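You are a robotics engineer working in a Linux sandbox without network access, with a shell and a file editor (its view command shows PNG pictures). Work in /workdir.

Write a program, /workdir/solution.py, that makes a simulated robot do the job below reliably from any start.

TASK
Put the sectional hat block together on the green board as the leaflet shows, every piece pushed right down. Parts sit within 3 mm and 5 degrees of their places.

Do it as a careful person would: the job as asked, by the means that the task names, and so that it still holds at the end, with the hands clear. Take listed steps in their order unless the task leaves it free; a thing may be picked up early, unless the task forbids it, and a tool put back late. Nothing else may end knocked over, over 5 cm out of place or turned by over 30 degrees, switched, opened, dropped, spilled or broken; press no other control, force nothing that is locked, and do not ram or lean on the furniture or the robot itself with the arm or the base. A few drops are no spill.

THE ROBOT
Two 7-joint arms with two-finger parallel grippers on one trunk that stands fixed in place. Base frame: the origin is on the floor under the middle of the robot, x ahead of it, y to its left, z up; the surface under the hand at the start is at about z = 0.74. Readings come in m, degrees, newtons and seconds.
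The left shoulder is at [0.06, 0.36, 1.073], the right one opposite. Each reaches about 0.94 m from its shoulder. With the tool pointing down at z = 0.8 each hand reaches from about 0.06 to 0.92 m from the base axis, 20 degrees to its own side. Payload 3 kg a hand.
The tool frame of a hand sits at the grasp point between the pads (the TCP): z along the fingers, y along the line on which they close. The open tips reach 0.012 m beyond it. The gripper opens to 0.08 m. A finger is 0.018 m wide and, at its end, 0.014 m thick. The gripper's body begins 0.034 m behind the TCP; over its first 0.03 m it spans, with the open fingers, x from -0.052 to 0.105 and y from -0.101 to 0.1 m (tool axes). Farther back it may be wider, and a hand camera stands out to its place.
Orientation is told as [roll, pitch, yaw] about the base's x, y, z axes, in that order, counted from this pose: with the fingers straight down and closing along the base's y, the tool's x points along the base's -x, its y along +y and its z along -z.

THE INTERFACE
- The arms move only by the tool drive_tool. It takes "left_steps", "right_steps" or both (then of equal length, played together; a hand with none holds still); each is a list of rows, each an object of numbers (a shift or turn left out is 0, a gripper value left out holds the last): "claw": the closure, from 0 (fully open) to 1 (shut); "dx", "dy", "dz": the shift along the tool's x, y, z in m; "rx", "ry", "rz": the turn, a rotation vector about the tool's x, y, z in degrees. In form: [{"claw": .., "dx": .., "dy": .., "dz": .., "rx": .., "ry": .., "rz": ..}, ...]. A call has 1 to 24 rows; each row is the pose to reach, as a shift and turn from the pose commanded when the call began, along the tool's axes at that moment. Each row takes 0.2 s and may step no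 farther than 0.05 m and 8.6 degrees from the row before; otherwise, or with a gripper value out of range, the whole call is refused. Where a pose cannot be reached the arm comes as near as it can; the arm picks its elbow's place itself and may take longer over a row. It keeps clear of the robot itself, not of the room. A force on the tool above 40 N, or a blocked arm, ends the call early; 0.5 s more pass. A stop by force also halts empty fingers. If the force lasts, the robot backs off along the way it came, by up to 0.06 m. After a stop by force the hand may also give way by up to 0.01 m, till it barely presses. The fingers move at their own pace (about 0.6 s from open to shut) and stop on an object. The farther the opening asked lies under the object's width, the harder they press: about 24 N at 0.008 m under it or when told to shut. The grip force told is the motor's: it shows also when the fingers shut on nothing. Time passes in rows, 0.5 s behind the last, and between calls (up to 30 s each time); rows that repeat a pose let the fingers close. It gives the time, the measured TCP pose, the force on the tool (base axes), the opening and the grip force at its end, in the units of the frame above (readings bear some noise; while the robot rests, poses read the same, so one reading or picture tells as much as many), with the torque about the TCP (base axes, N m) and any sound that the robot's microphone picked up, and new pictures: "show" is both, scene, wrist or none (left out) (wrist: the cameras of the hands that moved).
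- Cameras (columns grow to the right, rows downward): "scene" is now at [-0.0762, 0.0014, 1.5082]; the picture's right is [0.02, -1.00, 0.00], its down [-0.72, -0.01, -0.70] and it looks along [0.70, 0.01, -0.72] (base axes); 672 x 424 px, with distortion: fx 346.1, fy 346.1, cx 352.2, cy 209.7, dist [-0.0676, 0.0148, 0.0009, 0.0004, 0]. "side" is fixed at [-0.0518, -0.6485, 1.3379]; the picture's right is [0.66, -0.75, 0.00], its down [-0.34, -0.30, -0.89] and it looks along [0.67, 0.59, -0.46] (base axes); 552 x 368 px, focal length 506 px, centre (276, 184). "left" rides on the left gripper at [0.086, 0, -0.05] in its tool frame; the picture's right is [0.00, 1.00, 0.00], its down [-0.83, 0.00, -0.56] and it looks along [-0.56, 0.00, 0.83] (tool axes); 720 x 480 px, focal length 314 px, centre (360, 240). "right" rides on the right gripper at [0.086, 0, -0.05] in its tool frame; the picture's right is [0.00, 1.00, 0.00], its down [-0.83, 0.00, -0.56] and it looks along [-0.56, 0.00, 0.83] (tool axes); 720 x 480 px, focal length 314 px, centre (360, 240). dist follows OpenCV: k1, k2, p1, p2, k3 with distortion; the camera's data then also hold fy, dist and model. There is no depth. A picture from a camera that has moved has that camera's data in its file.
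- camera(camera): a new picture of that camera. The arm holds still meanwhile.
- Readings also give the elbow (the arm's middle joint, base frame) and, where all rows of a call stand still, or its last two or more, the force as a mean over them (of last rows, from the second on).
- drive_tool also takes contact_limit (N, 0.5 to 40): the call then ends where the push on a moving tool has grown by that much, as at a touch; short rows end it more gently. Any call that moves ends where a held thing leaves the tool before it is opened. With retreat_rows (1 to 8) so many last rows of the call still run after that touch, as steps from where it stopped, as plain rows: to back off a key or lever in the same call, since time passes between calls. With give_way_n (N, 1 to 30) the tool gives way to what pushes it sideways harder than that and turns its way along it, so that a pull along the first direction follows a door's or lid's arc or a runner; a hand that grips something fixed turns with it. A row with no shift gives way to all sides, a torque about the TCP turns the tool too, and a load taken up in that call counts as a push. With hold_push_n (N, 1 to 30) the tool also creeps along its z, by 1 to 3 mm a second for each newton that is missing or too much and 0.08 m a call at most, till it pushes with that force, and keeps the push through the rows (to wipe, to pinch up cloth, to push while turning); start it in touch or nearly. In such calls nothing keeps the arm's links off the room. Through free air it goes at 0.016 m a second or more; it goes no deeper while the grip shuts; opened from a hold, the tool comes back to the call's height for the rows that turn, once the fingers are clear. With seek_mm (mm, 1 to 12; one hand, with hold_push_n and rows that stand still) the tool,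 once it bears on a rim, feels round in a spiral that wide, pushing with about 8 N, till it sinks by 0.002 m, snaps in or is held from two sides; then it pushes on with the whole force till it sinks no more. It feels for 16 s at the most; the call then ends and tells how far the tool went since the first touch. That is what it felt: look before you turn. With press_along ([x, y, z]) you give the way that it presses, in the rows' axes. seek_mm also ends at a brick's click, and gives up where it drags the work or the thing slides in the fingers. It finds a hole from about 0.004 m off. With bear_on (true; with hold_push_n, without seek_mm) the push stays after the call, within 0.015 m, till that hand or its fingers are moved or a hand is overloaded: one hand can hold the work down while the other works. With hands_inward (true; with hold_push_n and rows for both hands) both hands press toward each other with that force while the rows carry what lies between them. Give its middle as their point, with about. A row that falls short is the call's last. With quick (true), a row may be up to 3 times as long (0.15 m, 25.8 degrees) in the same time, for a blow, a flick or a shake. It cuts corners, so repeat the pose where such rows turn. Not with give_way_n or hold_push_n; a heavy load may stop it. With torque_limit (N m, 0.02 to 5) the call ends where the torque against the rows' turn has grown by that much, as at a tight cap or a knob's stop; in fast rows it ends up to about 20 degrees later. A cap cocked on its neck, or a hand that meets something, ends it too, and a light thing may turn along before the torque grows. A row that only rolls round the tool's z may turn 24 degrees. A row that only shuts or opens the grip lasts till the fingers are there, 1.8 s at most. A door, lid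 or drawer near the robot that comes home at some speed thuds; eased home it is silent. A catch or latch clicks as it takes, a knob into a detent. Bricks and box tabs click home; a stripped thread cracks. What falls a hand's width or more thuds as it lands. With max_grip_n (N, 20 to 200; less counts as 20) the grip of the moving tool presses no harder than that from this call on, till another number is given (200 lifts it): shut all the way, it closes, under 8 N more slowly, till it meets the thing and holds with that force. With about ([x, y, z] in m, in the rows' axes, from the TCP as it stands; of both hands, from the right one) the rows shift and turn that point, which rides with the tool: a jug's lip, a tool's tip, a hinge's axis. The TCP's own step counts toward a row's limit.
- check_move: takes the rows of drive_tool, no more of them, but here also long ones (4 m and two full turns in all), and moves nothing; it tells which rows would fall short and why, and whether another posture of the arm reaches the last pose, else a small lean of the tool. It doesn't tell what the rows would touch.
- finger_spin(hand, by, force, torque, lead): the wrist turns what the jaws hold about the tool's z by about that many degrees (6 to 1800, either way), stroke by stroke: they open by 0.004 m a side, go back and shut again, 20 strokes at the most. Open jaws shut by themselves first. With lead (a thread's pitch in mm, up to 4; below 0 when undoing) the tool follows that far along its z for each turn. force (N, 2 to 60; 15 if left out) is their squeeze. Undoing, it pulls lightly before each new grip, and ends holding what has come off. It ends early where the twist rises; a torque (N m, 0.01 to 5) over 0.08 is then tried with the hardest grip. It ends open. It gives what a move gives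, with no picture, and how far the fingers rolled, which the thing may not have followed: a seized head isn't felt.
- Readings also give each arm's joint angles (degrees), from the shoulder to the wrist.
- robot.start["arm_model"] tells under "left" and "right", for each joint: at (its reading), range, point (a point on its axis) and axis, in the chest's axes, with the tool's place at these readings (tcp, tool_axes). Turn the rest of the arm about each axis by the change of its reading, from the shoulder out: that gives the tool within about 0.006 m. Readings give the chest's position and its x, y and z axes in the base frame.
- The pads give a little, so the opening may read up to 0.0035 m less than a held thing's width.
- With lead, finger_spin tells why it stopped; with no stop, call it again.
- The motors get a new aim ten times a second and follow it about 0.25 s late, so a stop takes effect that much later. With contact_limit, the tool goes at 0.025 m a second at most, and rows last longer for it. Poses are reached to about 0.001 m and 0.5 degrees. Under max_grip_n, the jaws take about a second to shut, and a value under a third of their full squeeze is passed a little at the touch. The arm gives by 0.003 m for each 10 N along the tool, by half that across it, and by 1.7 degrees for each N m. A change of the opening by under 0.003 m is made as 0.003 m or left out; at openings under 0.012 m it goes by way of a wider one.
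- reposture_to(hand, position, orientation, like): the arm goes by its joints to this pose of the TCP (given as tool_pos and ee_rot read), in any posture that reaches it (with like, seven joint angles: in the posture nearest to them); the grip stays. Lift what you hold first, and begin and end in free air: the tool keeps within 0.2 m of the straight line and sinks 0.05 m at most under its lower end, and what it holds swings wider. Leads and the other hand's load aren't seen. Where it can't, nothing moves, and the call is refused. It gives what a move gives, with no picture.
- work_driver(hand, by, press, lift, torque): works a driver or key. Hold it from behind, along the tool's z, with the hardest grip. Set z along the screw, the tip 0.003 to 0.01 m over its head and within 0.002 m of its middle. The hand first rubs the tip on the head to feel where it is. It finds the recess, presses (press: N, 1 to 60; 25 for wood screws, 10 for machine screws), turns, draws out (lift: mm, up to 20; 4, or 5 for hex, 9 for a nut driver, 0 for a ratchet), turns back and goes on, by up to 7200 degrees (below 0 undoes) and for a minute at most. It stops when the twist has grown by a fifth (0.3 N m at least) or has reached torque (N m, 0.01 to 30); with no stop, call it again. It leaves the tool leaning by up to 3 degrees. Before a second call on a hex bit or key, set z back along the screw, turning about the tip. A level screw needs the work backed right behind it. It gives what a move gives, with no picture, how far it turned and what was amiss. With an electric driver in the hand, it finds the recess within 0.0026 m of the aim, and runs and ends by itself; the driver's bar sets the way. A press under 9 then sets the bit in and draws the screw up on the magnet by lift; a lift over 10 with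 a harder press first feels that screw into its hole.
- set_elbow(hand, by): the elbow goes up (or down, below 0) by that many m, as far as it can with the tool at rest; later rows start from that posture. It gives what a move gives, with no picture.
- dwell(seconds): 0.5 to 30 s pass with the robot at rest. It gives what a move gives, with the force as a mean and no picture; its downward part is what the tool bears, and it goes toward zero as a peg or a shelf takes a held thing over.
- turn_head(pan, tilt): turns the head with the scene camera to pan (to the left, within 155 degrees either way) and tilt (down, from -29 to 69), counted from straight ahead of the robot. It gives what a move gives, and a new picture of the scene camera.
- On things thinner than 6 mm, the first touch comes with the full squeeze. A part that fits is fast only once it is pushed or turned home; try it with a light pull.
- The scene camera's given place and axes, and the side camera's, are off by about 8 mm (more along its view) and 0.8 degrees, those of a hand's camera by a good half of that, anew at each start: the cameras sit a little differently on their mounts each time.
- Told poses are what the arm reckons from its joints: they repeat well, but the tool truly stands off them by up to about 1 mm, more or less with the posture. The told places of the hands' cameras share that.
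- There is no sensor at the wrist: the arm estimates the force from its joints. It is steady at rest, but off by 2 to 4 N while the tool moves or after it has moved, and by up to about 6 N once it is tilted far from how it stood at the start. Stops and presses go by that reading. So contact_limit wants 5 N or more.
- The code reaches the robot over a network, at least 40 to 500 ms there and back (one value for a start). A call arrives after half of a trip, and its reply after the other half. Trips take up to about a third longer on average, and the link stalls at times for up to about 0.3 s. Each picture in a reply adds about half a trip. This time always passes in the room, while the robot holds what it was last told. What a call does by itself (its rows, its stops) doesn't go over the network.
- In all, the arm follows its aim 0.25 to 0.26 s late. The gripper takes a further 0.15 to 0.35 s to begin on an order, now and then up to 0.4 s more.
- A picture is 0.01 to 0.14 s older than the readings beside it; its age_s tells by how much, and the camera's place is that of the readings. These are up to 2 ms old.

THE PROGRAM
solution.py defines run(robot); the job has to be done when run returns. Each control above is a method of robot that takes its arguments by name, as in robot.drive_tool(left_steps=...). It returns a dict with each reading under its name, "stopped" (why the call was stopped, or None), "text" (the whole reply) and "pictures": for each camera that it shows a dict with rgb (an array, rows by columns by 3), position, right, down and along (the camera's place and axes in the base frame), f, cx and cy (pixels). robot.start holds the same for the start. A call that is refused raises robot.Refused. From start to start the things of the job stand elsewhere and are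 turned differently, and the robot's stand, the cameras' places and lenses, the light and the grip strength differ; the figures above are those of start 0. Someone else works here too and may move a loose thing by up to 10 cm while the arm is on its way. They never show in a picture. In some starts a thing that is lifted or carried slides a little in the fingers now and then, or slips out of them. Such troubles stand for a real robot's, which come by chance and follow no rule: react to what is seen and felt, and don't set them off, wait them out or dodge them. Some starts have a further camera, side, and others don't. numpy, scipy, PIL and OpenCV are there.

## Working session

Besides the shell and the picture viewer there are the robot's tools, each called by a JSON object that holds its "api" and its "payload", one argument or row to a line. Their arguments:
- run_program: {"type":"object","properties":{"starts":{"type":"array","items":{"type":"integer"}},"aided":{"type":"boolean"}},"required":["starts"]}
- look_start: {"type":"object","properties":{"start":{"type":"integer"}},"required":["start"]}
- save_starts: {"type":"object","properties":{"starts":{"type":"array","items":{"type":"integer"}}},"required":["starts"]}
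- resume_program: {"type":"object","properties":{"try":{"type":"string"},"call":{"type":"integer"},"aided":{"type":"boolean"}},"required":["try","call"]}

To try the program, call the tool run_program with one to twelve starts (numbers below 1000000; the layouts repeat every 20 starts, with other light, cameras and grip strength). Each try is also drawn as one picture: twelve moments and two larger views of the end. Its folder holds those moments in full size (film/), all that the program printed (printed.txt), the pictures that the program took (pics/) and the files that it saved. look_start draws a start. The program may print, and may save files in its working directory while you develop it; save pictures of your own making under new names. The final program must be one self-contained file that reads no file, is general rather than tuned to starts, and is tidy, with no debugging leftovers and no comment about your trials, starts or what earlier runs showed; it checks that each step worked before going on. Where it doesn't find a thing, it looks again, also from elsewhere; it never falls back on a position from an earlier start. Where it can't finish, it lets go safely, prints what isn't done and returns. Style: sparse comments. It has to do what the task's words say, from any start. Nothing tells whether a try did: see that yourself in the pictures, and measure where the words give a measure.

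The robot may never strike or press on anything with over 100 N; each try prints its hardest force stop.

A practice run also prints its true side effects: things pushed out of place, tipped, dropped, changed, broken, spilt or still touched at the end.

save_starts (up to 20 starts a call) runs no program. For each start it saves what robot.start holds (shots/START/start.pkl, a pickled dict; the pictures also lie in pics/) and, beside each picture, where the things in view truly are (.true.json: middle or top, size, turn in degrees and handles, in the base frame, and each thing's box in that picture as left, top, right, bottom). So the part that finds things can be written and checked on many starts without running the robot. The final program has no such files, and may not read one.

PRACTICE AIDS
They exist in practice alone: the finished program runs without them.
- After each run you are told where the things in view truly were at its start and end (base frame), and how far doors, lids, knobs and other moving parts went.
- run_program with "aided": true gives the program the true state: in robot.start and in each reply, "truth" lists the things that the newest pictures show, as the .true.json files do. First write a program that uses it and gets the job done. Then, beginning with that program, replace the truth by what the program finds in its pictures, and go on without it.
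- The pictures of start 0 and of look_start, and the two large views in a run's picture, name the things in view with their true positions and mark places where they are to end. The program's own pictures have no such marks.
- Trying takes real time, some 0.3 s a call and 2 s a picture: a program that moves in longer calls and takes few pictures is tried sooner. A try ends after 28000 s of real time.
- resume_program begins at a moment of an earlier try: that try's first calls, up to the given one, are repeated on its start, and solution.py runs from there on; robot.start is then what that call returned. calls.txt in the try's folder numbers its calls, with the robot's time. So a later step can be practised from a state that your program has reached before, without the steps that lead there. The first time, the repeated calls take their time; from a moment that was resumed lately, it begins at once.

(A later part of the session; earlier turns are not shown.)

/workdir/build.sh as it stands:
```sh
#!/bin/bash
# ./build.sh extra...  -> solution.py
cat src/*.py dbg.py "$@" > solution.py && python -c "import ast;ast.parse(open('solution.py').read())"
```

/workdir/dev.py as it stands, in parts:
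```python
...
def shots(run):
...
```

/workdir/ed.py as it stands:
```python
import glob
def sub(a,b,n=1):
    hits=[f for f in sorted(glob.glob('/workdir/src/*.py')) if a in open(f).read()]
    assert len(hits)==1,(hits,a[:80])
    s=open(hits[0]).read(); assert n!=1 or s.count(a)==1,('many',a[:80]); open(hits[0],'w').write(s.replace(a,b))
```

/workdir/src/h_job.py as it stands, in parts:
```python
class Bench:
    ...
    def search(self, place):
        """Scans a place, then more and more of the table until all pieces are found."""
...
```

{"api": "run_program", "payload": {
  "starts": [100,101,102,103,104,105,106,107,108,109]
}}

```text
start 100: the program ran to its end; ended at 660 s after 356 calls; force stops 0; side effects: none; picture: runs/031_start100/film.png
truly, at the start (base frame, m): long brim piece middle [0.616, 0.214, 0.752], turned -2.0 degrees; short brim piece middle [0.69, 0.3, 0.752], turned 90.0 degrees; crown end piece middle [0.602, -0.195, 0.777], turned -95.0 degrees; crown side piece middle [0.723, -0.164, 0.777], turned -88.0 degrees; sizing slip middle [0.64, -0.362, 0.782], turned -90.0 degrees; long brim piece middle [0.69, 0.38, 0.752], turned 0.0 degrees; short brim piece middle [0.713, 0.47, 0.752], turned 95.0 degrees; crown end piece middle [0.628, -0.292, 0.777], turned -81.0 degrees; crown side piece middle [0.769, -0.34, 0.777], turned -111.0 degrees; sizing slip middle [0.64, -0.398, 0.782], turned -90.0 degrees; crown wedge middle [0.656, -0.471, 0.777], turned 7.0 degrees; slip holder middle [0.64, -0.38, 0.751], turned -90.0 degrees; leaflet middle [0.938, 0.209, 0.873], turned -89.0 degrees
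truly, at the end (base frame, m): long brim piece middle [0.606, 0.02, 0.77], turned 90.0 degrees; short brim piece middle [0.692, 0.117, 0.77], turned 90.0 degrees; crown end piece middle [0.692, 0.079, 0.795], turned 90.0 degrees; crown side piece middle [0.645, 0.021, 0.795], turned 90.0 degrees; sizing slip middle [0.691, 0.047, 0.795], turned 90.0 degrees; long brim piece middle [0.777, 0.02, 0.77], turned -90.0 degrees; short brim piece middle [0.693, -0.077, 0.77], turned -90.0 degrees; crown end piece middle [0.692, -0.039, 0.795], turned -90.0 degrees; crown side piece middle [0.739, 0.021, 0.795], turned -90.0 degrees; sizing slip middle [0.69, -0.007, 0.795], turned -90.0 degrees; crown wedge middle [0.693, 0.021, 0.795], turned 90.0 degrees; yellow felt flower middle [0.605, 0.58, 0.746], turned -67.0 degrees; slip holder middle [0.64, -0.38, 0.751], turned -90.0 degrees; red felt flower middle [0.605, 0.665, 0.746], turned -90.0 degrees; blue felt flower middle [0.69, 0.58, 0.746], turned -21.0 degrees
The hat block is together.

start 101: the program ran to its end; ended at 838 s after 402 calls; force stops 0; side effects: none; picture: runs/031_start101/film.png
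truly, at the start (base frame, m): long brim piece middle [0.59, 0.17, 0.752], turned 0.0 degrees; short brim piece middle [0.59, 0.25, 0.752], turned 90.0 degrees; crown end piece middle [0.543, -0.234, 0.777], turned -88.0 degrees; crown side piece middle [0.66, -0.253, 0.777], turned 83.0 degrees; sizing slip middle [0.521, -0.413, 0.782], turned -87.0 degrees; long brim piece middle [0.574, 0.333, 0.752], turned 1.0 degrees; short brim piece middle [0.621, 0.436, 0.752], turned 86.0 degrees; crown end piece middle [0.52, -0.329, 0.777], turned -104.0 degrees; crown side piece middle [0.62, -0.514, 0.777], turned 73.0 degrees; sizing slip middle [0.522, -0.449, 0.782], turned -87.0 degrees; crown wedge middle [0.655, -0.348, 0.777], turned -108.0 degrees; slip holder middle [0.522, -0.43, 0.751], turned -87.0 degrees
truly, at the end (base frame, m): long brim piece middle [0.506, -0.03, 0.77], turned 90.0 degrees; short brim piece middle [0.592, -0.127, 0.77], turned -90.0 degrees; crown end piece middle [0.593, -0.089, 0.795], turned -90.0 degrees; crown side piece middle [0.545, -0.03, 0.795], turned 90.0 degrees; sizing slip middle [0.594, -0.003, 0.795], turned 90.0 degrees; long brim piece middle [0.678, -0.03, 0.77], turned -90.0 degrees; short brim piece middle [0.592, 0.067, 0.77], turned 90.0 degrees; crown end piece middle [0.592, 0.029, 0.795], turned 90.0 degrees; crown side piece middle [0.639, -0.029, 0.795], turned -90.0 degrees; sizing slip middle [0.59, -0.056, 0.795], turned -90.0 degrees; crown wedge middle [0.592, -0.03, 0.795], turned -90.0 degrees; yellow felt flower middle [0.505, 0.53, 0.746], turned -67.0 degrees; slip holder middle [0.522, -0.43, 0.751], turned -87.0 degrees; red felt flower middle [0.505, 0.615, 0.746], turned -90.0 degrees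; blue felt flower middle [0.59, 0.53, 0.746], turned -21.0 degrees; pink felt flower middle [0.59, 0.615, 0.746], turned -44.0 degrees
Looking again: the long brim piece slipped out of the fingers.
Looking again: the short brim piece is no longer in its place.
The hat block is together.

start 102: the program ran to its end; ended at 833 s after 398 calls; force stops 0; side effects: none; picture: runs/031_start102/film.png
truly, at the start (base frame, m): long brim piece middle [0.632, 0.058, 0.752], turned 0.0 degrees; short brim piece middle [0.685, 0.138, 0.752], turned 90.0 degrees; crown end piece middle [0.559, -0.337, 0.777], turned -91.0 degrees; crown side piece middle [0.695, -0.323, 0.777], turned -86.0 degrees; sizing slip middle [0.594, -0.535, 0.782], turned -111.0 degrees; long brim piece middle [0.643, 0.232, 0.752], turned 2.0 degrees; short brim piece middle [0.613, 0.324, 0.752], turned 84.0 degrees; crown end piece middle [0.584, -0.433, 0.777], turned -77.0 degrees; crown side piece middle [0.717, -0.595, 0.777], turned -153.0 degrees; sizing slip middle [0.582, -0.569, 0.782], turned -111.0 degrees; crown wedge middle [0.702, -0.425, 0.777], turned -100.0 degrees; slip holder middle [0.588, -0.552, 0.751], turned -111.0 degrees; leaflet middle [0.883, 0.085, 0.873], turned -90.0 degrees; leaflet middle [0.876, -0.42, 0.873], turned 90.0 degrees
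truly, at the end (base frame, m): long brim piece middle [0.728, -0.13, 0.77], turned -90.0 degrees; short brim piece middle [0.642, -0.227, 0.77], turned -90.0 degrees; crown end piece middle [0.642, -0.189, 0.795], turned -90.0 degrees; crown side piece middle [0.689, -0.131, 0.795], turned -90.0 degrees; sizing slip middle [0.643, -0.104, 0.795], turned 90.0 degrees; long brim piece middle [0.556, -0.13, 0.77], turned 90.0 degrees; short brim piece middle [0.642, -0.032, 0.77], turned 90.0 degrees; crown end piece middle [0.642, -0.071, 0.795], turned 90.0 degrees; crown side piece middle [0.595, -0.131, 0.795], turned 90.0 degrees; sizing slip middle [0.641, -0.157, 0.795], turned -90.0 degrees; crown wedge middle [0.642, -0.13, 0.795], turned -90.0 degrees; red felt flower middle [0.555, 0.515, 0.746], turned -90.0 degrees; yellow felt flower middle [0.555, 0.43, 0.746], turned -67.0 degrees; slip holder middle [0.588, -0.552, 0.751], turned -111.0 degrees; pink felt flower middle [0.64, 0.515, 0.746], turned -44.0 degrees; blue felt flower middle [0.64, 0.43, 0.746], turned -21.0 degrees
Looking again: the short brim piece is no longer in its place.
The hat block is together.

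start 103: the program ran to its end; ended at 733 s after 373 calls; force stops 0; side effects: none; picture: runs/031_start103/film.png
truly, at the start (base frame, m): long brim piece middle [0.69, 0.22, 0.752], turned 0.0 degrees; short brim piece middle [0.69, 0.3, 0.752], turned 90.0 degrees; crown end piece middle [0.6, -0.159, 0.777], turned 129.0 degrees; crown side piece middle [0.75, -0.198, 0.777], turned -85.0 degrees; sizing slip middle [0.52, -0.385, 0.782], turned -67.0 degrees; long brim piece middle [0.69, 0.38, 0.752], turned 0.0 degrees; short brim piece middle [0.673, 0.469, 0.752], turned 94.0 degrees; crown end piece middle [0.621, -0.289, 0.777], turned -80.0 degrees; crown side piece middle [0.755, -0.279, 0.777], turned 30.0 degrees; sizing slip middle [0.534, -0.418, 0.782], turned -67.0 degrees; crown wedge middle [0.766, -0.42, 0.777], turned 93.0 degrees; slip holder middle [0.527, -0.401, 0.751], turned -67.0 degrees; leaflet middle [0.926, -0.27, 0.873], turned 90.0 degrees; leaflet middle [0.925, 0.208, 0.873], turned -85.0 degrees
truly, at the end (base frame, m): long brim piece middle [0.606, 0.02, 0.77], turned 90.0 degrees; short brim piece middle [0.692, -0.077, 0.77], turned -90.0 degrees; crown end piece middle [0.692, -0.039, 0.795], turned -90.0 degrees; crown side piece middle [0.739, 0.021, 0.795], turned -90.0 degrees; sizing slip middle [0.69, -0.006, 0.795], turned -90.0 degrees; long brim piece middle [0.777, 0.02, 0.77], turned -90.0 degrees; short brim piece middle [0.693, 0.117, 0.77], turned 90.0 degrees; crown end piece middle [0.692, 0.079, 0.795], turned 90.0 degrees; crown side piece middle [0.645, 0.02, 0.795], turned 90.0 degrees; sizing slip middle [0.69, 0.047, 0.795], turned 90.0 degrees; crown wedge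 middle [0.692, 0.02, 0.795], turned -90.0 degrees; slip holder middle [0.527, -0.401, 0.751], turned -67.0 degrees; yellow felt flower middle [0.605, 0.58, 0.746], turned -67.0 degrees; red felt flower middle [0.605, 0.665, 0.746], turned -90.0 degrees; blue felt flower middle [0.69, 0.58, 0.746], turned -21.0 degrees
truly, parts that move: iron heat dial turns from 0 (shut) to 270 (open) degrees: 0 at the start, 0 to 0 on the way, 0 at the end
The hat block is together.

start 104: the program ran to its end; ended at 704 s after 358 calls; force stops 0; side effects: none; picture: runs/031_start104/film.png
truly, at the start (base frame, m): long brim piece middle [0.609, 0.163, 0.752], turned 0.0 degrees; short brim piece middle [0.59, 0.25, 0.752], turned 90.0 degrees; crown end piece middle [0.515, -0.246, 0.777], turned -92.0 degrees; crown side piece middle [0.662, -0.228, 0.777], turned -105.0 degrees; sizing slip middle [0.542, -0.437, 0.782], turned -114.0 degrees; long brim piece middle [0.586, 0.342, 0.752], turned 2.0 degrees; short brim piece middle [0.621, 0.431, 0.752], turned 87.0 degrees; crown end piece middle [0.524, -0.329, 0.777], turned -96.0 degrees; crown side piece middle [0.671, -0.445, 0.777], turned -91.0 degrees; sizing slip middle [0.527, -0.47, 0.782], turned -114.0 degrees; crown wedge middle [0.662, -0.365, 0.777], turned 16.0 degrees; leaflet middle [0.835, 0.17, 0.873], turned -86.0 degrees; slip holder middle [0.534, -0.454, 0.751], turned -114.0 degrees; leaflet middle [0.826, -0.32, 0.873], turned 90.0 degrees; grooved post middle [0.995, 0.24, 0.816], turned 0.0 degrees; grooved post middle [0.995, 0.285, 0.816], turned 0.0 degrees
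truly, at the end (base frame, m): long brim piece middle [0.506, -0.03, 0.77], turned 90.0 degrees; short brim piece middle [0.593, 0.067, 0.77], turned 90.0 degrees; crown end piece middle [0.592, -0.089, 0.795], turned -90.0 degrees; crown side piece middle [0.639, -0.031, 0.795], turned -90.0 degrees; sizing slip middle [0.594, -0.004, 0.795], turned 90.0 degrees; long brim piece middle [0.678, -0.03, 0.77], turned -90.0 degrees; short brim piece middle [0.592, -0.127, 0.77], turned -90.0 degrees; crown end piece middle [0.592, 0.03, 0.795], turned 90.0 degrees; crown side piece middle [0.545, -0.031, 0.795], turned 90.0 degrees; sizing slip middle [0.59, -0.057, 0.795], turned -90.0 degrees; crown wedge middle [0.593, -0.031, 0.795], turned 90.0 degrees; yellow felt flower middle [0.505, 0.53, 0.746], turned -67.0 degrees; slip holder middle [0.534, -0.454, 0.751], turned -114.0 degrees; red felt flower middle [0.505, 0.615, 0.746], turned -90.0 degrees; blue felt flower middle [0.59, 0.53, 0.746], turned -21.0 degrees; pink felt flower middle [0.59, 0.615, 0.746], turned -44.0 degrees
The hat block is together.

start 105: the program ran to its end; ended at 997 s after 510 calls; force stops 0; side effects: none; picture: runs/031_start105/film.png
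truly, at the start (base frame, m): long brim piece middle [0.612, 0.115, 0.752], turned 0.0 degrees; short brim piece middle [0.59, 0.2, 0.752], turned 90.0 degrees; crown end piece middle [0.523, -0.281, 0.777], turned -105.0 degrees; crown side piece middle [0.681, -0.281, 0.777], turned -89.0 degrees; sizing slip middle [0.528, -0.509, 0.782], turned -104.0 degrees; long brim piece middle [0.59, 0.28, 0.752], turned 0.0 degrees; short brim piece middle [0.518, 0.371, 0.752], turned 90.0 degrees; crown end piece middle [0.54, -0.395, 0.777], turned -87.0 degrees; crown side piece middle [0.677, -0.476, 0.777], turned -76.0 degrees; sizing slip middle [0.52, -0.544, 0.782], turned -104.0 degrees; crown wedge middle [0.672, -0.378, 0.777], turned -178.0 degrees; leaflet middle [0.831, 0.107, 0.873], turned -89.0 degrees; slip holder middle [0.524, -0.526, 0.751], turned -104.0 degrees; grooved post middle [0.995, 0.055, 0.816], turned 0.0 degrees; leaflet middle [0.826, -0.37, 0.873], turned 90.0 degrees
truly, at the end (base frame, m): long brim piece middle [0.506, -0.08, 0.77], turned 90.0 degrees; short brim piece middle [0.592, -0.177, 0.77], turned -90.0 degrees; crown end piece middle [0.592, -0.139, 0.795], turned -90.0 degrees; crown side piece middle [0.545, -0.081, 0.795], turned 90.0 degrees; sizing slip middle [0.591, -0.107, 0.795], turned -90.0 degrees; long brim piece middle [0.678, -0.08, 0.77], turned -90.0 degrees; short brim piece middle [0.592, 0.017, 0.77], turned 90.0 degrees; crown end piece middle [0.592, -0.021, 0.795], turned 90.0 degrees; crown side piece middle [0.639, -0.081, 0.795], turned -90.0 degrees; sizing slip middle [0.593, -0.054, 0.795], turned 90.0 degrees; crown wedge middle [0.592, -0.081, 0.795], turned -90.0 degrees; yellow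 felt flower middle [0.505, 0.48, 0.746], turned -67.0 degrees; slip holder middle [0.524, -0.526, 0.751], turned -104.0 degrees; red felt flower middle [0.505, 0.565, 0.746], turned -90.0 degrees; blue felt flower middle [0.59, 0.48, 0.746], turned -21.0 degrees; pink felt flower middle [0.59, 0.565, 0.746], turned -44.0 degrees
Looking again: the short brim piece slipped out of the fingers.
Looking again: the sizing slip slipped out of the fingers.
Looking again: the sizing slip slipped out of the fingers.
The hat block is together.

start 106: the program ran to its end; ended at 743 s after 354 calls; force stops 0; side effects: none; picture: runs/031_start106/film.png
truly, at the start (base frame, m): long brim piece middle [0.64, 0.27, 0.752], turned 0.0 degrees; short brim piece middle [0.64, 0.35, 0.752], turned 90.0 degrees; crown end piece middle [0.61, -0.143, 0.777], turned -94.0 degrees; crown side piece middle [0.732, -0.151, 0.777], turned -39.0 degrees; sizing slip middle [0.566, -0.324, 0.782], turned -95.0 degrees; long brim piece middle [0.651, 0.465, 0.752], turned 10.0 degrees; short brim piece middle [0.449, 0.44, 0.752], turned -94.0 degrees; crown end piece middle [0.5, -0.237, 0.777], turned -77.0 degrees; crown side piece middle [0.642, -0.263, 0.777], turned -100.0 degrees; sizing slip middle [0.563, -0.359, 0.782], turned -95.0 degrees; crown wedge middle [0.618, -0.427, 0.777], turned -172.0 degrees; slip holder middle [0.565, -0.342, 0.751], turned -95.0 degrees; leaflet middle [0.881, 0.278, 0.873], turned -86.0 degrees; leaflet middle [0.876, -0.22, 0.873], turned 90.0 degrees
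truly, at the end (base frame, m): long brim piece middle [0.556, 0.07, 0.77], turned 90.0 degrees; short brim piece middle [0.642, -0.027, 0.77], turned -91.0 degrees; crown end piece middle [0.642, 0.011, 0.795], turned -90.0 degrees; crown side piece middle [0.595, 0.069, 0.795], turned 90.0 degrees; sizing slip middle [0.644, 0.095, 0.795], turned 90.0 degrees; long brim piece middle [0.728, 0.07, 0.77], turned -90.0 degrees; short brim piece middle [0.642, 0.167, 0.77], turned 90.0 degrees; crown end piece middle [0.641, 0.129, 0.795], turned 90.0 degrees; crown side piece middle [0.689, 0.069, 0.795], turned -90.0 degrees; sizing slip middle [0.64, 0.043, 0.795], turned -90.0 degrees; crown wedge middle [0.642, 0.069, 0.795], turned 90.0 degrees; slip holder middle [0.565, -0.342, 0.751], turned -95.0 degrees; yellow felt flower middle [0.555, 0.63, 0.746], turned -67.0 degrees; red felt flower middle [0.555, 0.715, 0.746], turned -90.0 degrees; blue felt flower middle [0.64, 0.63, 0.746], turned -21.0 degrees
truly, parts that move: iron heat dial turns from 0 (shut) to 270 (open) degrees: 0 at the start, 0 to 0 on the way, 0 at the end
The hat block is together.

start 107: the program ran to its end; ended at 716 s after 374 calls; force stops 0; side effects: none; picture: runs/031_start107/film.png
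truly, at the start (base frame, m): long brim piece middle [0.678, 0.215, 0.752], turned -2.0 degrees; short brim piece middle [0.69, 0.3, 0.752], turned 90.0 degrees; crown end piece middle [0.554, -0.147, 0.777], turned 64.0 degrees; crown side piece middle [0.736, -0.164, 0.777], turned -96.0 degrees; sizing slip middle [0.591, -0.374, 0.782], turned -61.0 degrees; long brim piece middle [0.69, 0.38, 0.752], turned 0.0 degrees; short brim piece middle [0.646, 0.481, 0.752], turned 105.0 degrees; crown end piece middle [0.66, -0.261, 0.777], turned -93.0 degrees; crown side piece middle [0.746, -0.395, 0.777], turned 11.0 degrees; sizing slip middle [0.608, -0.405, 0.782], turned -61.0 degrees; crown wedge middle [0.783, -0.242, 0.777], turned -90.0 degrees; slip holder middle [0.599, -0.39, 0.751], turned -61.0 degrees; leaflet middle [0.933, 0.189, 0.873], turned -86.0 degrees; leaflet middle [0.926, -0.27, 0.873], turned 90.0 degrees
truly, at the end (base frame, m): long brim piece middle [0.606, 0.02, 0.77], turned 90.0 degrees; short brim piece middle [0.692, -0.078, 0.77], turned -90.0 degrees; crown end piece middle [0.693, -0.039, 0.795], turned -90.0 degrees; crown side piece middle [0.739, 0.02, 0.795], turned -90.0 degrees; sizing slip middle [0.691, 0.046, 0.795], turned 90.0 degrees; long brim piece middle [0.777, 0.02, 0.77], turned -90.0 degrees; short brim piece middle [0.692, 0.117, 0.77], turned 90.0 degrees; crown end piece middle [0.692, 0.079, 0.795], turned 90.0 degrees; crown side piece middle [0.645, 0.02, 0.795], turned 90.0 degrees; sizing slip middle [0.69, -0.006, 0.795], turned -90.0 degrees; crown wedge middle [0.692, 0.02, 0.795], turned 90.0 degrees; slip holder middle [0.599, -0.39, 0.751], turned -61.0 degrees; yellow felt flower middle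 [0.605, 0.58, 0.746], turned -67.0 degrees; red felt flower middle [0.605, 0.665, 0.746], turned -90.0 degrees; blue felt flower middle [0.69, 0.58, 0.746], turned -21.0 degrees
Looking again: the short brim piece is no longer in its place.
The hat block is together.

start 108: the program ran to its end; ended at 809 s after 418 calls; force stops 0; side effects: none; picture: runs/031_start108/film.png
truly, at the start (base frame, m): long brim piece middle [0.577, 0.219, 0.752], turned 1.0 degrees; short brim piece middle [0.59, 0.3, 0.752], turned 90.0 degrees; crown end piece middle [0.557, -0.186, 0.777], turned 116.0 degrees; crown side piece middle [0.68, -0.204, 0.777], turned -101.0 degrees; sizing slip middle [0.486, -0.388, 0.782], turned -90.0 degrees; long brim piece middle [0.572, 0.394, 0.752], turned 2.0 degrees; short brim piece middle [0.49, 0.489, 0.752], turned 83.0 degrees; crown end piece middle [0.558, -0.289, 0.777], turned -89.0 degrees; crown side piece middle [0.63, -0.39, 0.777], turned -142.0 degrees; sizing slip middle [0.486, -0.424, 0.782], turned -90.0 degrees; crown wedge middle [0.68, -0.301, 0.777], turned -96.0 degrees; slip holder middle [0.486, -0.406, 0.751], turned -90.0 degrees; leaflet middle [0.848, 0.184, 0.873], turned -90.0 degrees
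truly, at the end (base frame, m): long brim piece middle [0.506, 0.02, 0.77], turned 90.0 degrees; short brim piece middle [0.592, -0.078, 0.77], turned -90.0 degrees; crown end piece middle [0.592, -0.039, 0.795], turned -90.0 degrees; crown side piece middle [0.545, 0.019, 0.795], turned 90.0 degrees; sizing slip middle [0.592, 0.046, 0.795], turned 90.0 degrees; long brim piece middle [0.678, 0.02, 0.77], turned -90.0 degrees; short brim piece middle [0.592, 0.117, 0.77], turned 90.0 degrees; crown end piece middle [0.592, 0.079, 0.795], turned 90.0 degrees; crown side piece middle [0.639, 0.019, 0.795], turned -90.0 degrees; sizing slip middle [0.591, -0.007, 0.795], turned -90.0 degrees; crown wedge middle [0.592, 0.019, 0.795], turned -90.0 degrees; slip holder middle [0.486, -0.406, 0.751], turned -90.0 degrees; yellow felt flower middle [0.505, 0.58, 0.746], turned -67.0 degrees; red felt flower middle [0.505, 0.665, 0.746], turned -90.0 degrees; blue felt flower middle [0.59, 0.58, 0.746], turned -21.0 degrees; pink felt flower middle [0.59, 0.665, 0.746], turned -44.0 degrees
Looking again: the long brim piece is no longer in its place.
Looking again: the long brim piece slipped out of the fingers.
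The hat block is together.

start 109: the program ran to its end; ended at 982 s after 496 calls; force stops 0; side effects: none; picture: runs/031_start109/film.png
truly, at the start (base frame, m): long brim piece middle [0.657, 0.263, 0.752], turned 174.0 degrees; short brim piece middle [0.69, 0.35, 0.752], turned 90.0 degrees; crown end piece middle [0.643, -0.126, 0.777], turned -94.0 degrees; crown side piece middle [0.762, -0.12, 0.777], turned -80.0 degrees; sizing slip middle [0.655, -0.362, 0.782], turned -66.0 degrees; long brim piece middle [0.69, 0.43, 0.752], turned 0.0 degrees; short brim piece middle [0.635, 0.523, 0.752], turned 96.0 degrees; crown end piece middle [0.615, -0.236, 0.777], turned -77.0 degrees; crown side piece middle [0.761, -0.286, 0.777], turned -92.0 degrees; sizing slip middle [0.669, -0.394, 0.782], turned -66.0 degrees; crown wedge middle [0.749, -0.207, 0.777], turned 24.0 degrees; leaflet middle [0.938, 0.269, 0.873], turned -86.0 degrees; slip holder middle [0.662, -0.378, 0.751], turned -66.0 degrees; yellow felt flower middle [0.605, 0.63, 0.746], turned -67.0 degrees; gilt press button middle [0.77, 0.605, 0.747], turned -90.0 degrees; blue felt flower middle [0.69, 0.63, 0.746], turned -21.0 degrees
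truly, at the end (base frame, m): long brim piece middle [0.606, 0.07, 0.77], turned 90.0 degrees; short brim piece middle [0.692, -0.027, 0.77], turned -90.0 degrees; crown end piece middle [0.692, 0.129, 0.795], turned 90.0 degrees; crown side piece middle [0.645, 0.071, 0.795], turned 90.0 degrees; sizing slip middle [0.692, 0.097, 0.795], turned 90.0 degrees; long brim piece middle [0.778, 0.07, 0.77], turned -90.0 degrees; short brim piece middle [0.692, 0.168, 0.77], turned 90.0 degrees; crown end piece middle [0.693, 0.011, 0.795], turned -90.0 degrees; crown side piece middle [0.739, 0.071, 0.795], turned -90.0 degrees; sizing slip middle [0.69, 0.044, 0.795], turned -90.0 degrees; crown wedge middle [0.692, 0.07, 0.795], turned -90.0 degrees; yellow felt flower middle [0.605, 0.63, 0.746], turned -67.0 degrees; slip holder middle [0.662, -0.378, 0.751], turned -66.0 degrees; red felt flower middle [0.605, 0.715, 0.746], turned -90.0 degrees
truly, parts that move: iron heat dial turns from 0 (shut) to 270 (open) degrees: 0 at the start, 0 to 0 on the way, 0 at the end
Looking again: the crown end piece slipped out of the fingers.
Looking again: the crown side piece slipped out of the fingers.
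Looking again: the sizing slip slipped out of the fingers.
The hat block is together.
```

```bash
cd /workdir; for f in runs/02[3-8]*/log.txt runs/030*/log.txt; do awk '/== sizing slip seat/{s=$6} /== (long|short|crown)/{s=""} s!="" && /down early/{d=$0} s!="" && /inspect/{i=$0} s!="" && /seated truth/{split(d,a,/[][]/); split(i,b,/[][]/); split($0,c,/[][]/); print s, "| down", a[4], "| insp", b[4], "| truth", c[4]}' $f; done | awk -F'|' '{split($2,a,","); split($3,b,","); print $1, "cmd", a[2], "insp", b[2], $4}' | column -c 200 | head -50
```

```text
bash: column: command not found
```

```bash
cd /workdir && for f in runs/02[3-8]*/log.txt runs/030*/log.txt; do awk '/== sizing slip seat/{s=$6} /== (long|short|crown)/{s=""} s!="" && /down early/{d=$0} s!="" && /inspect/{i=$0} s!="" && /seated truth/{split(d,a,/[][]/); split(i,b,/[][]/); split($0,c,/[][]/); print s, "|", a[4], "|", b[4], "|", c[4]}' $f; done | awk -F'|' '{split($2,a,","); split($3,b,","); split($4,c,","); printf "%s cmd%s insp%s true %.1f lat %.1f; ", $1, a[2], b[2], ($1>0?1:-1)*c[1], -($1>0?1:-1)*c[2]}'
```

```text
90  cmd 0.2 insp 1.1 true 0.7 lat -1.1; -90  cmd 0.0 insp -0.0 true -0.3 lat 0.1; 90  cmd 0.6 insp 0.6 true 0.9 lat 0.6; -90  cmd -0.2 insp 1.0 true 0.2 lat -0.6; 90  cmd 0.2 insp -1.0 true -1.9 lat -0.2; 90  cmd 0.1 insp -0.6 true -2.1 lat -0.4; -90  cmd -0.7 insp 0.3 true 0.6 lat -0.6; 90  cmd -0.1 insp -0.2 true 0.1 lat -0.2; -90  cmd -0.0 insp -0.4 true -0.2 lat 0.2; 90  cmd -0.1 insp -0.3 true 0.4 lat -0.3; -90  cmd -0.0 insp 1.0 true 1.6 lat 0.3; 90  cmd -0.8 insp -0.4 true 0.2 lat 0.3; -90  cmd 1.1 insp 0.1 true -4.8 lat 0.7; -90  cmd -0.2 insp -1.0 true -2.7 lat 0.6; 90  cmd 2.6 insp 0.8 true -0.1 lat -0.5; -90  cmd -3.4 insp -0.1 true -1.0 lat -0.5; 90  cmd -4.0 insp 0.2 true -1.4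 lat -1.6; -90  cmd -2.7 insp -1.5 true -2.7 lat 0.6; 90  cmd 2.3 insp 1.2 true 1.8 lat -0.2; -90  cmd 1.4 insp -1.4 true -5.0 lat -1.9; -90  cmd -2.3 insp -0.8 true -2.1 lat 0.2; -90  cmd -3.0 insp 0.5 true 1.0 lat -0.7; 90  cmd -1.4 insp 0.1 true -2.2 lat -0.3; -90  cmd -2.8 insp -0.4 true -1.3 lat -0.5; 90  cmd -2.1 insp -0.5 true -0.4 lat -0.5; 90  cmd -2.7 insp -0.1 true -1.0 lat -1.6; -90  cmd -2.3 insp -0.5 true -1.8 lat -0.4; -90  cmd -2.4 insp -1.3 true -2.1 lat -1.5; 90  cmd -2.1 insp -1.4 true -2.5 lat -0.4; 
```

```bash
cd /workdir && cat > t40.py <<'E'
import pickle,glob,re,sys,numpy as np
for d in sorted(sum([glob.glob('runs/%03d_*'%int(a)) for a in sys.argv[1:]],[])):
    try: S=pickle.load(open(d+'/shots.pkl','rb'))
    except Exception: continue
    S=[s for s in S if s['truth'] and s['tag'] in('finish','verify')]
    if not S: continue
    T=S[-1]['truth'];g=lambda n:np.array([t['centre'] for t in T if t['name']==n and abs(t['centre'][2]-.795)<.003]).reshape(-1,3)
    e,sl=g('crown end piece'),g('sizing slip')
    if len(e)<2 or not len(sl): continue
    c=e.mean(0);c[:2]=np.round((c[:2]-[.002,0])*100)/100+[.002,0]
    cmds=[];seat=None
    for l in open(d+'/log.txt'):
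        m=re.search(r'== (.*) seat (\S+) (\w+)',l)
        if m: seat=(m[2],m[3][0]) if 'slip' in m[1] else None
        if seat and 'down early' in l: last=eval(re.search(r'early \S+ (\[.*?\])',l)[1])
        if seat and 'inspect' in l: cmds.append((seat,last[1],eval(re.search(r'inspect (\[.*?\])',l)[1])[1]))
    out=[]
    for (s,a),cmd,insp in cmds:
        sg=np.sign(int(s));p=[q for q in sl if (q[1]-c[1])*sg>0]
        if p: out.append('%s%s cmd %.1f insp %.1f true %.0f lat %.1f'%(s,a,cmd,insp,-sg*(p[0][0]-c[0])*1e3,sg*(p[0][1]-c[1])*1e3-26.5))
    print(d[5:],'; '.join(out))
E
python t40.py 23 24 25 26 27 28 30
```

```text
023_start12 90r cmd 0.2 insp 1.1 true 1 lat -0.5; -90r cmd 0.0 insp -0.0 true -1 lat 0.5
023_start13 90r cmd 0.6 insp 0.6 true -0 lat 0.5; -90r cmd -0.2 insp 1.0 true 1 lat -0.5
023_start15 90r cmd 0.2 insp -1.0 true -2 lat 0.5
025_start14 90r cmd 0.1 insp -0.6 true -2 lat 0.5; -90r cmd -0.7 insp 0.3 true 0 lat -0.5
025_start15 90r cmd -0.1 insp -0.2 true -0 lat 0.5; -90r cmd -0.0 insp -0.4 true 0 lat -0.5
025_start2 90r cmd -0.1 insp -0.3 true -0 lat -0.5; -90r cmd -0.0 insp 1.0 true 2 lat 0.5
025_start6 90r cmd -0.8 insp -0.4 true -0 lat 0.5; -90r cmd 1.1 insp 0.1 true -1 lat 0.5; -90l cmd -0.2 insp -1.0 true -1 lat 0.5
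026_start0 90r cmd 2.6 insp 0.8 true 1 lat 0.5; -90r cmd -3.4 insp -0.1 true -2 lat -0.5
026_start18 90l cmd -4.0 insp 0.2 true -2 lat 0.5; -90r cmd -2.7 insp -1.5 true -2 lat -0.5
026_start7 90r cmd 2.3 insp 1.2 true 1 lat -0.5; -90r cmd 1.4 insp -1.4 true -2 lat 0.5; -90r cmd -2.3 insp -0.8 true -2 lat 0.5
028_start41 -90r cmd -3.0 insp 0.5 true 1 lat 0.5; 90r cmd -1.4 insp 0.1 true -2 lat -0.5
028_start45 -90r cmd -2.8 insp -0.4 true -1 lat 0.5; 90r cmd -2.1 insp -0.5 true -2 lat -0.5
028_start57 90r cmd -2.7 insp -0.1 true -2 lat -0.5; -90r cmd -2.3 insp -0.5 true -1 lat -0.5
030_start59 -90r cmd -2.4 insp -1.3 true -1 lat 0.5; 90r cmd -2.1 insp -1.4 true -2 lat -0.5
```

View /workdir/runs/031_start109/film.png

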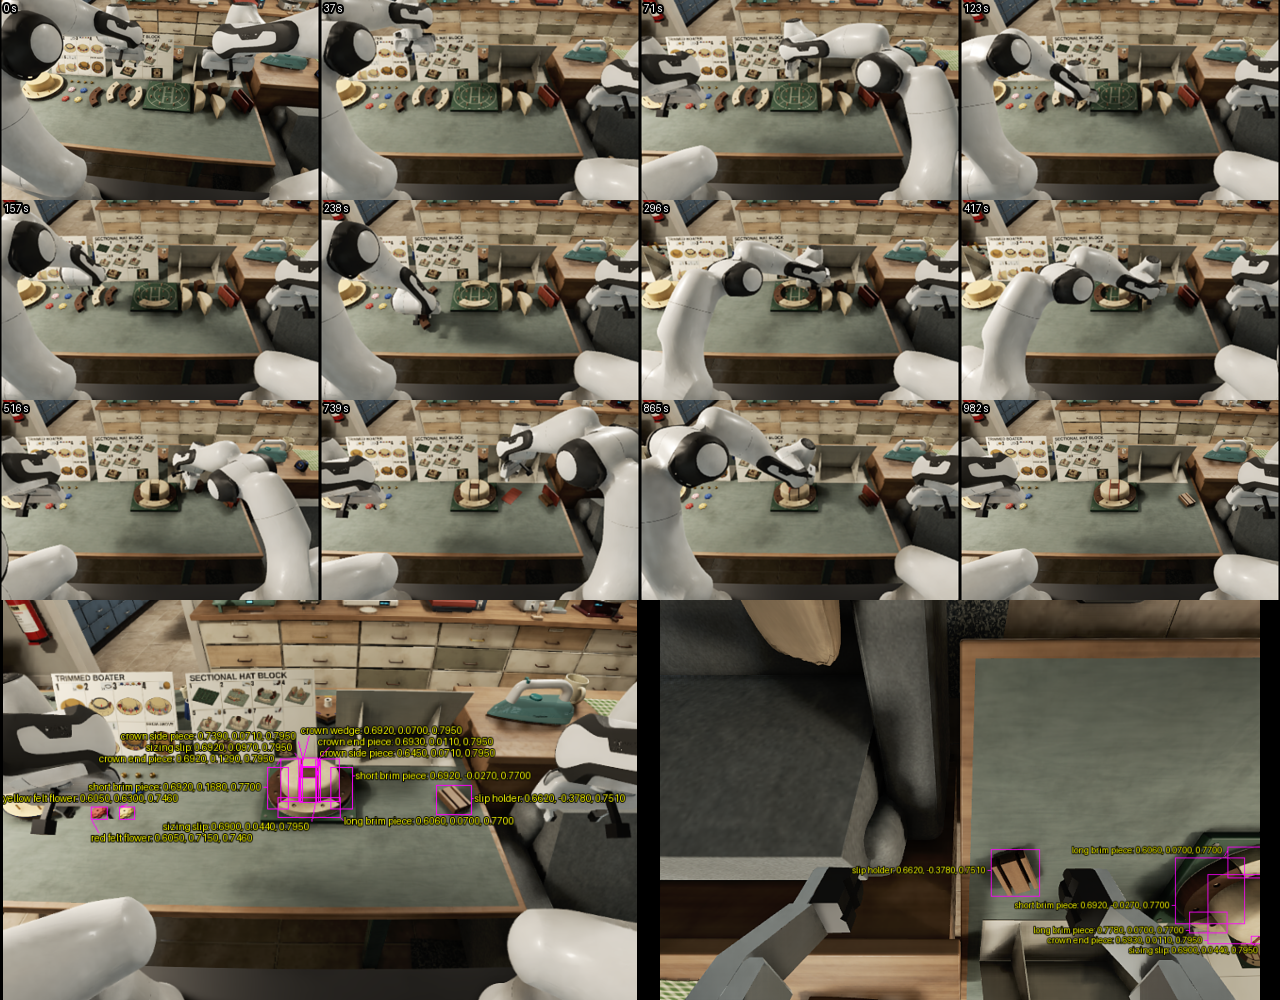

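```bash
cd /workdir && ls runs/031_start109 | head; cat runs/031_start109/printed.txt | head; head -3 runs/031_start109/calls.txt | cut -c1-200; du -sh runs; df -h /workdir | tail -1
```

```text
calls.txt
film
film.png
pics
printed.txt
solution.py
Looking again: the crown end piece slipped out of the fingers.
Looking again: the crown side piece slipped out of the fingers.
Looking again: the sizing slip slipped out of the fingers.
The hat block is together.
1 0.9 s drive_tool
2 4.4 s drive_tool
3 5.2 s drive_tool
3.7G	runs
/dev/vda        252G  5.2G   76G   7% /
```

```bash
cd /workdir && python - <<'E'
from ed import sub
sub('''(0, 5, 16, 0, 7), (0, 3, 15, 0, 0),
             (0, 2, 1000 * early, 0, 0)]''','''(0, 5, 16, 0, 7), (0, 3, 15, 0, 0),
             (0, 0, 1000 * early, 0, 0)]''')
E
./build.sh aid.py
```

```text
(no output)
```

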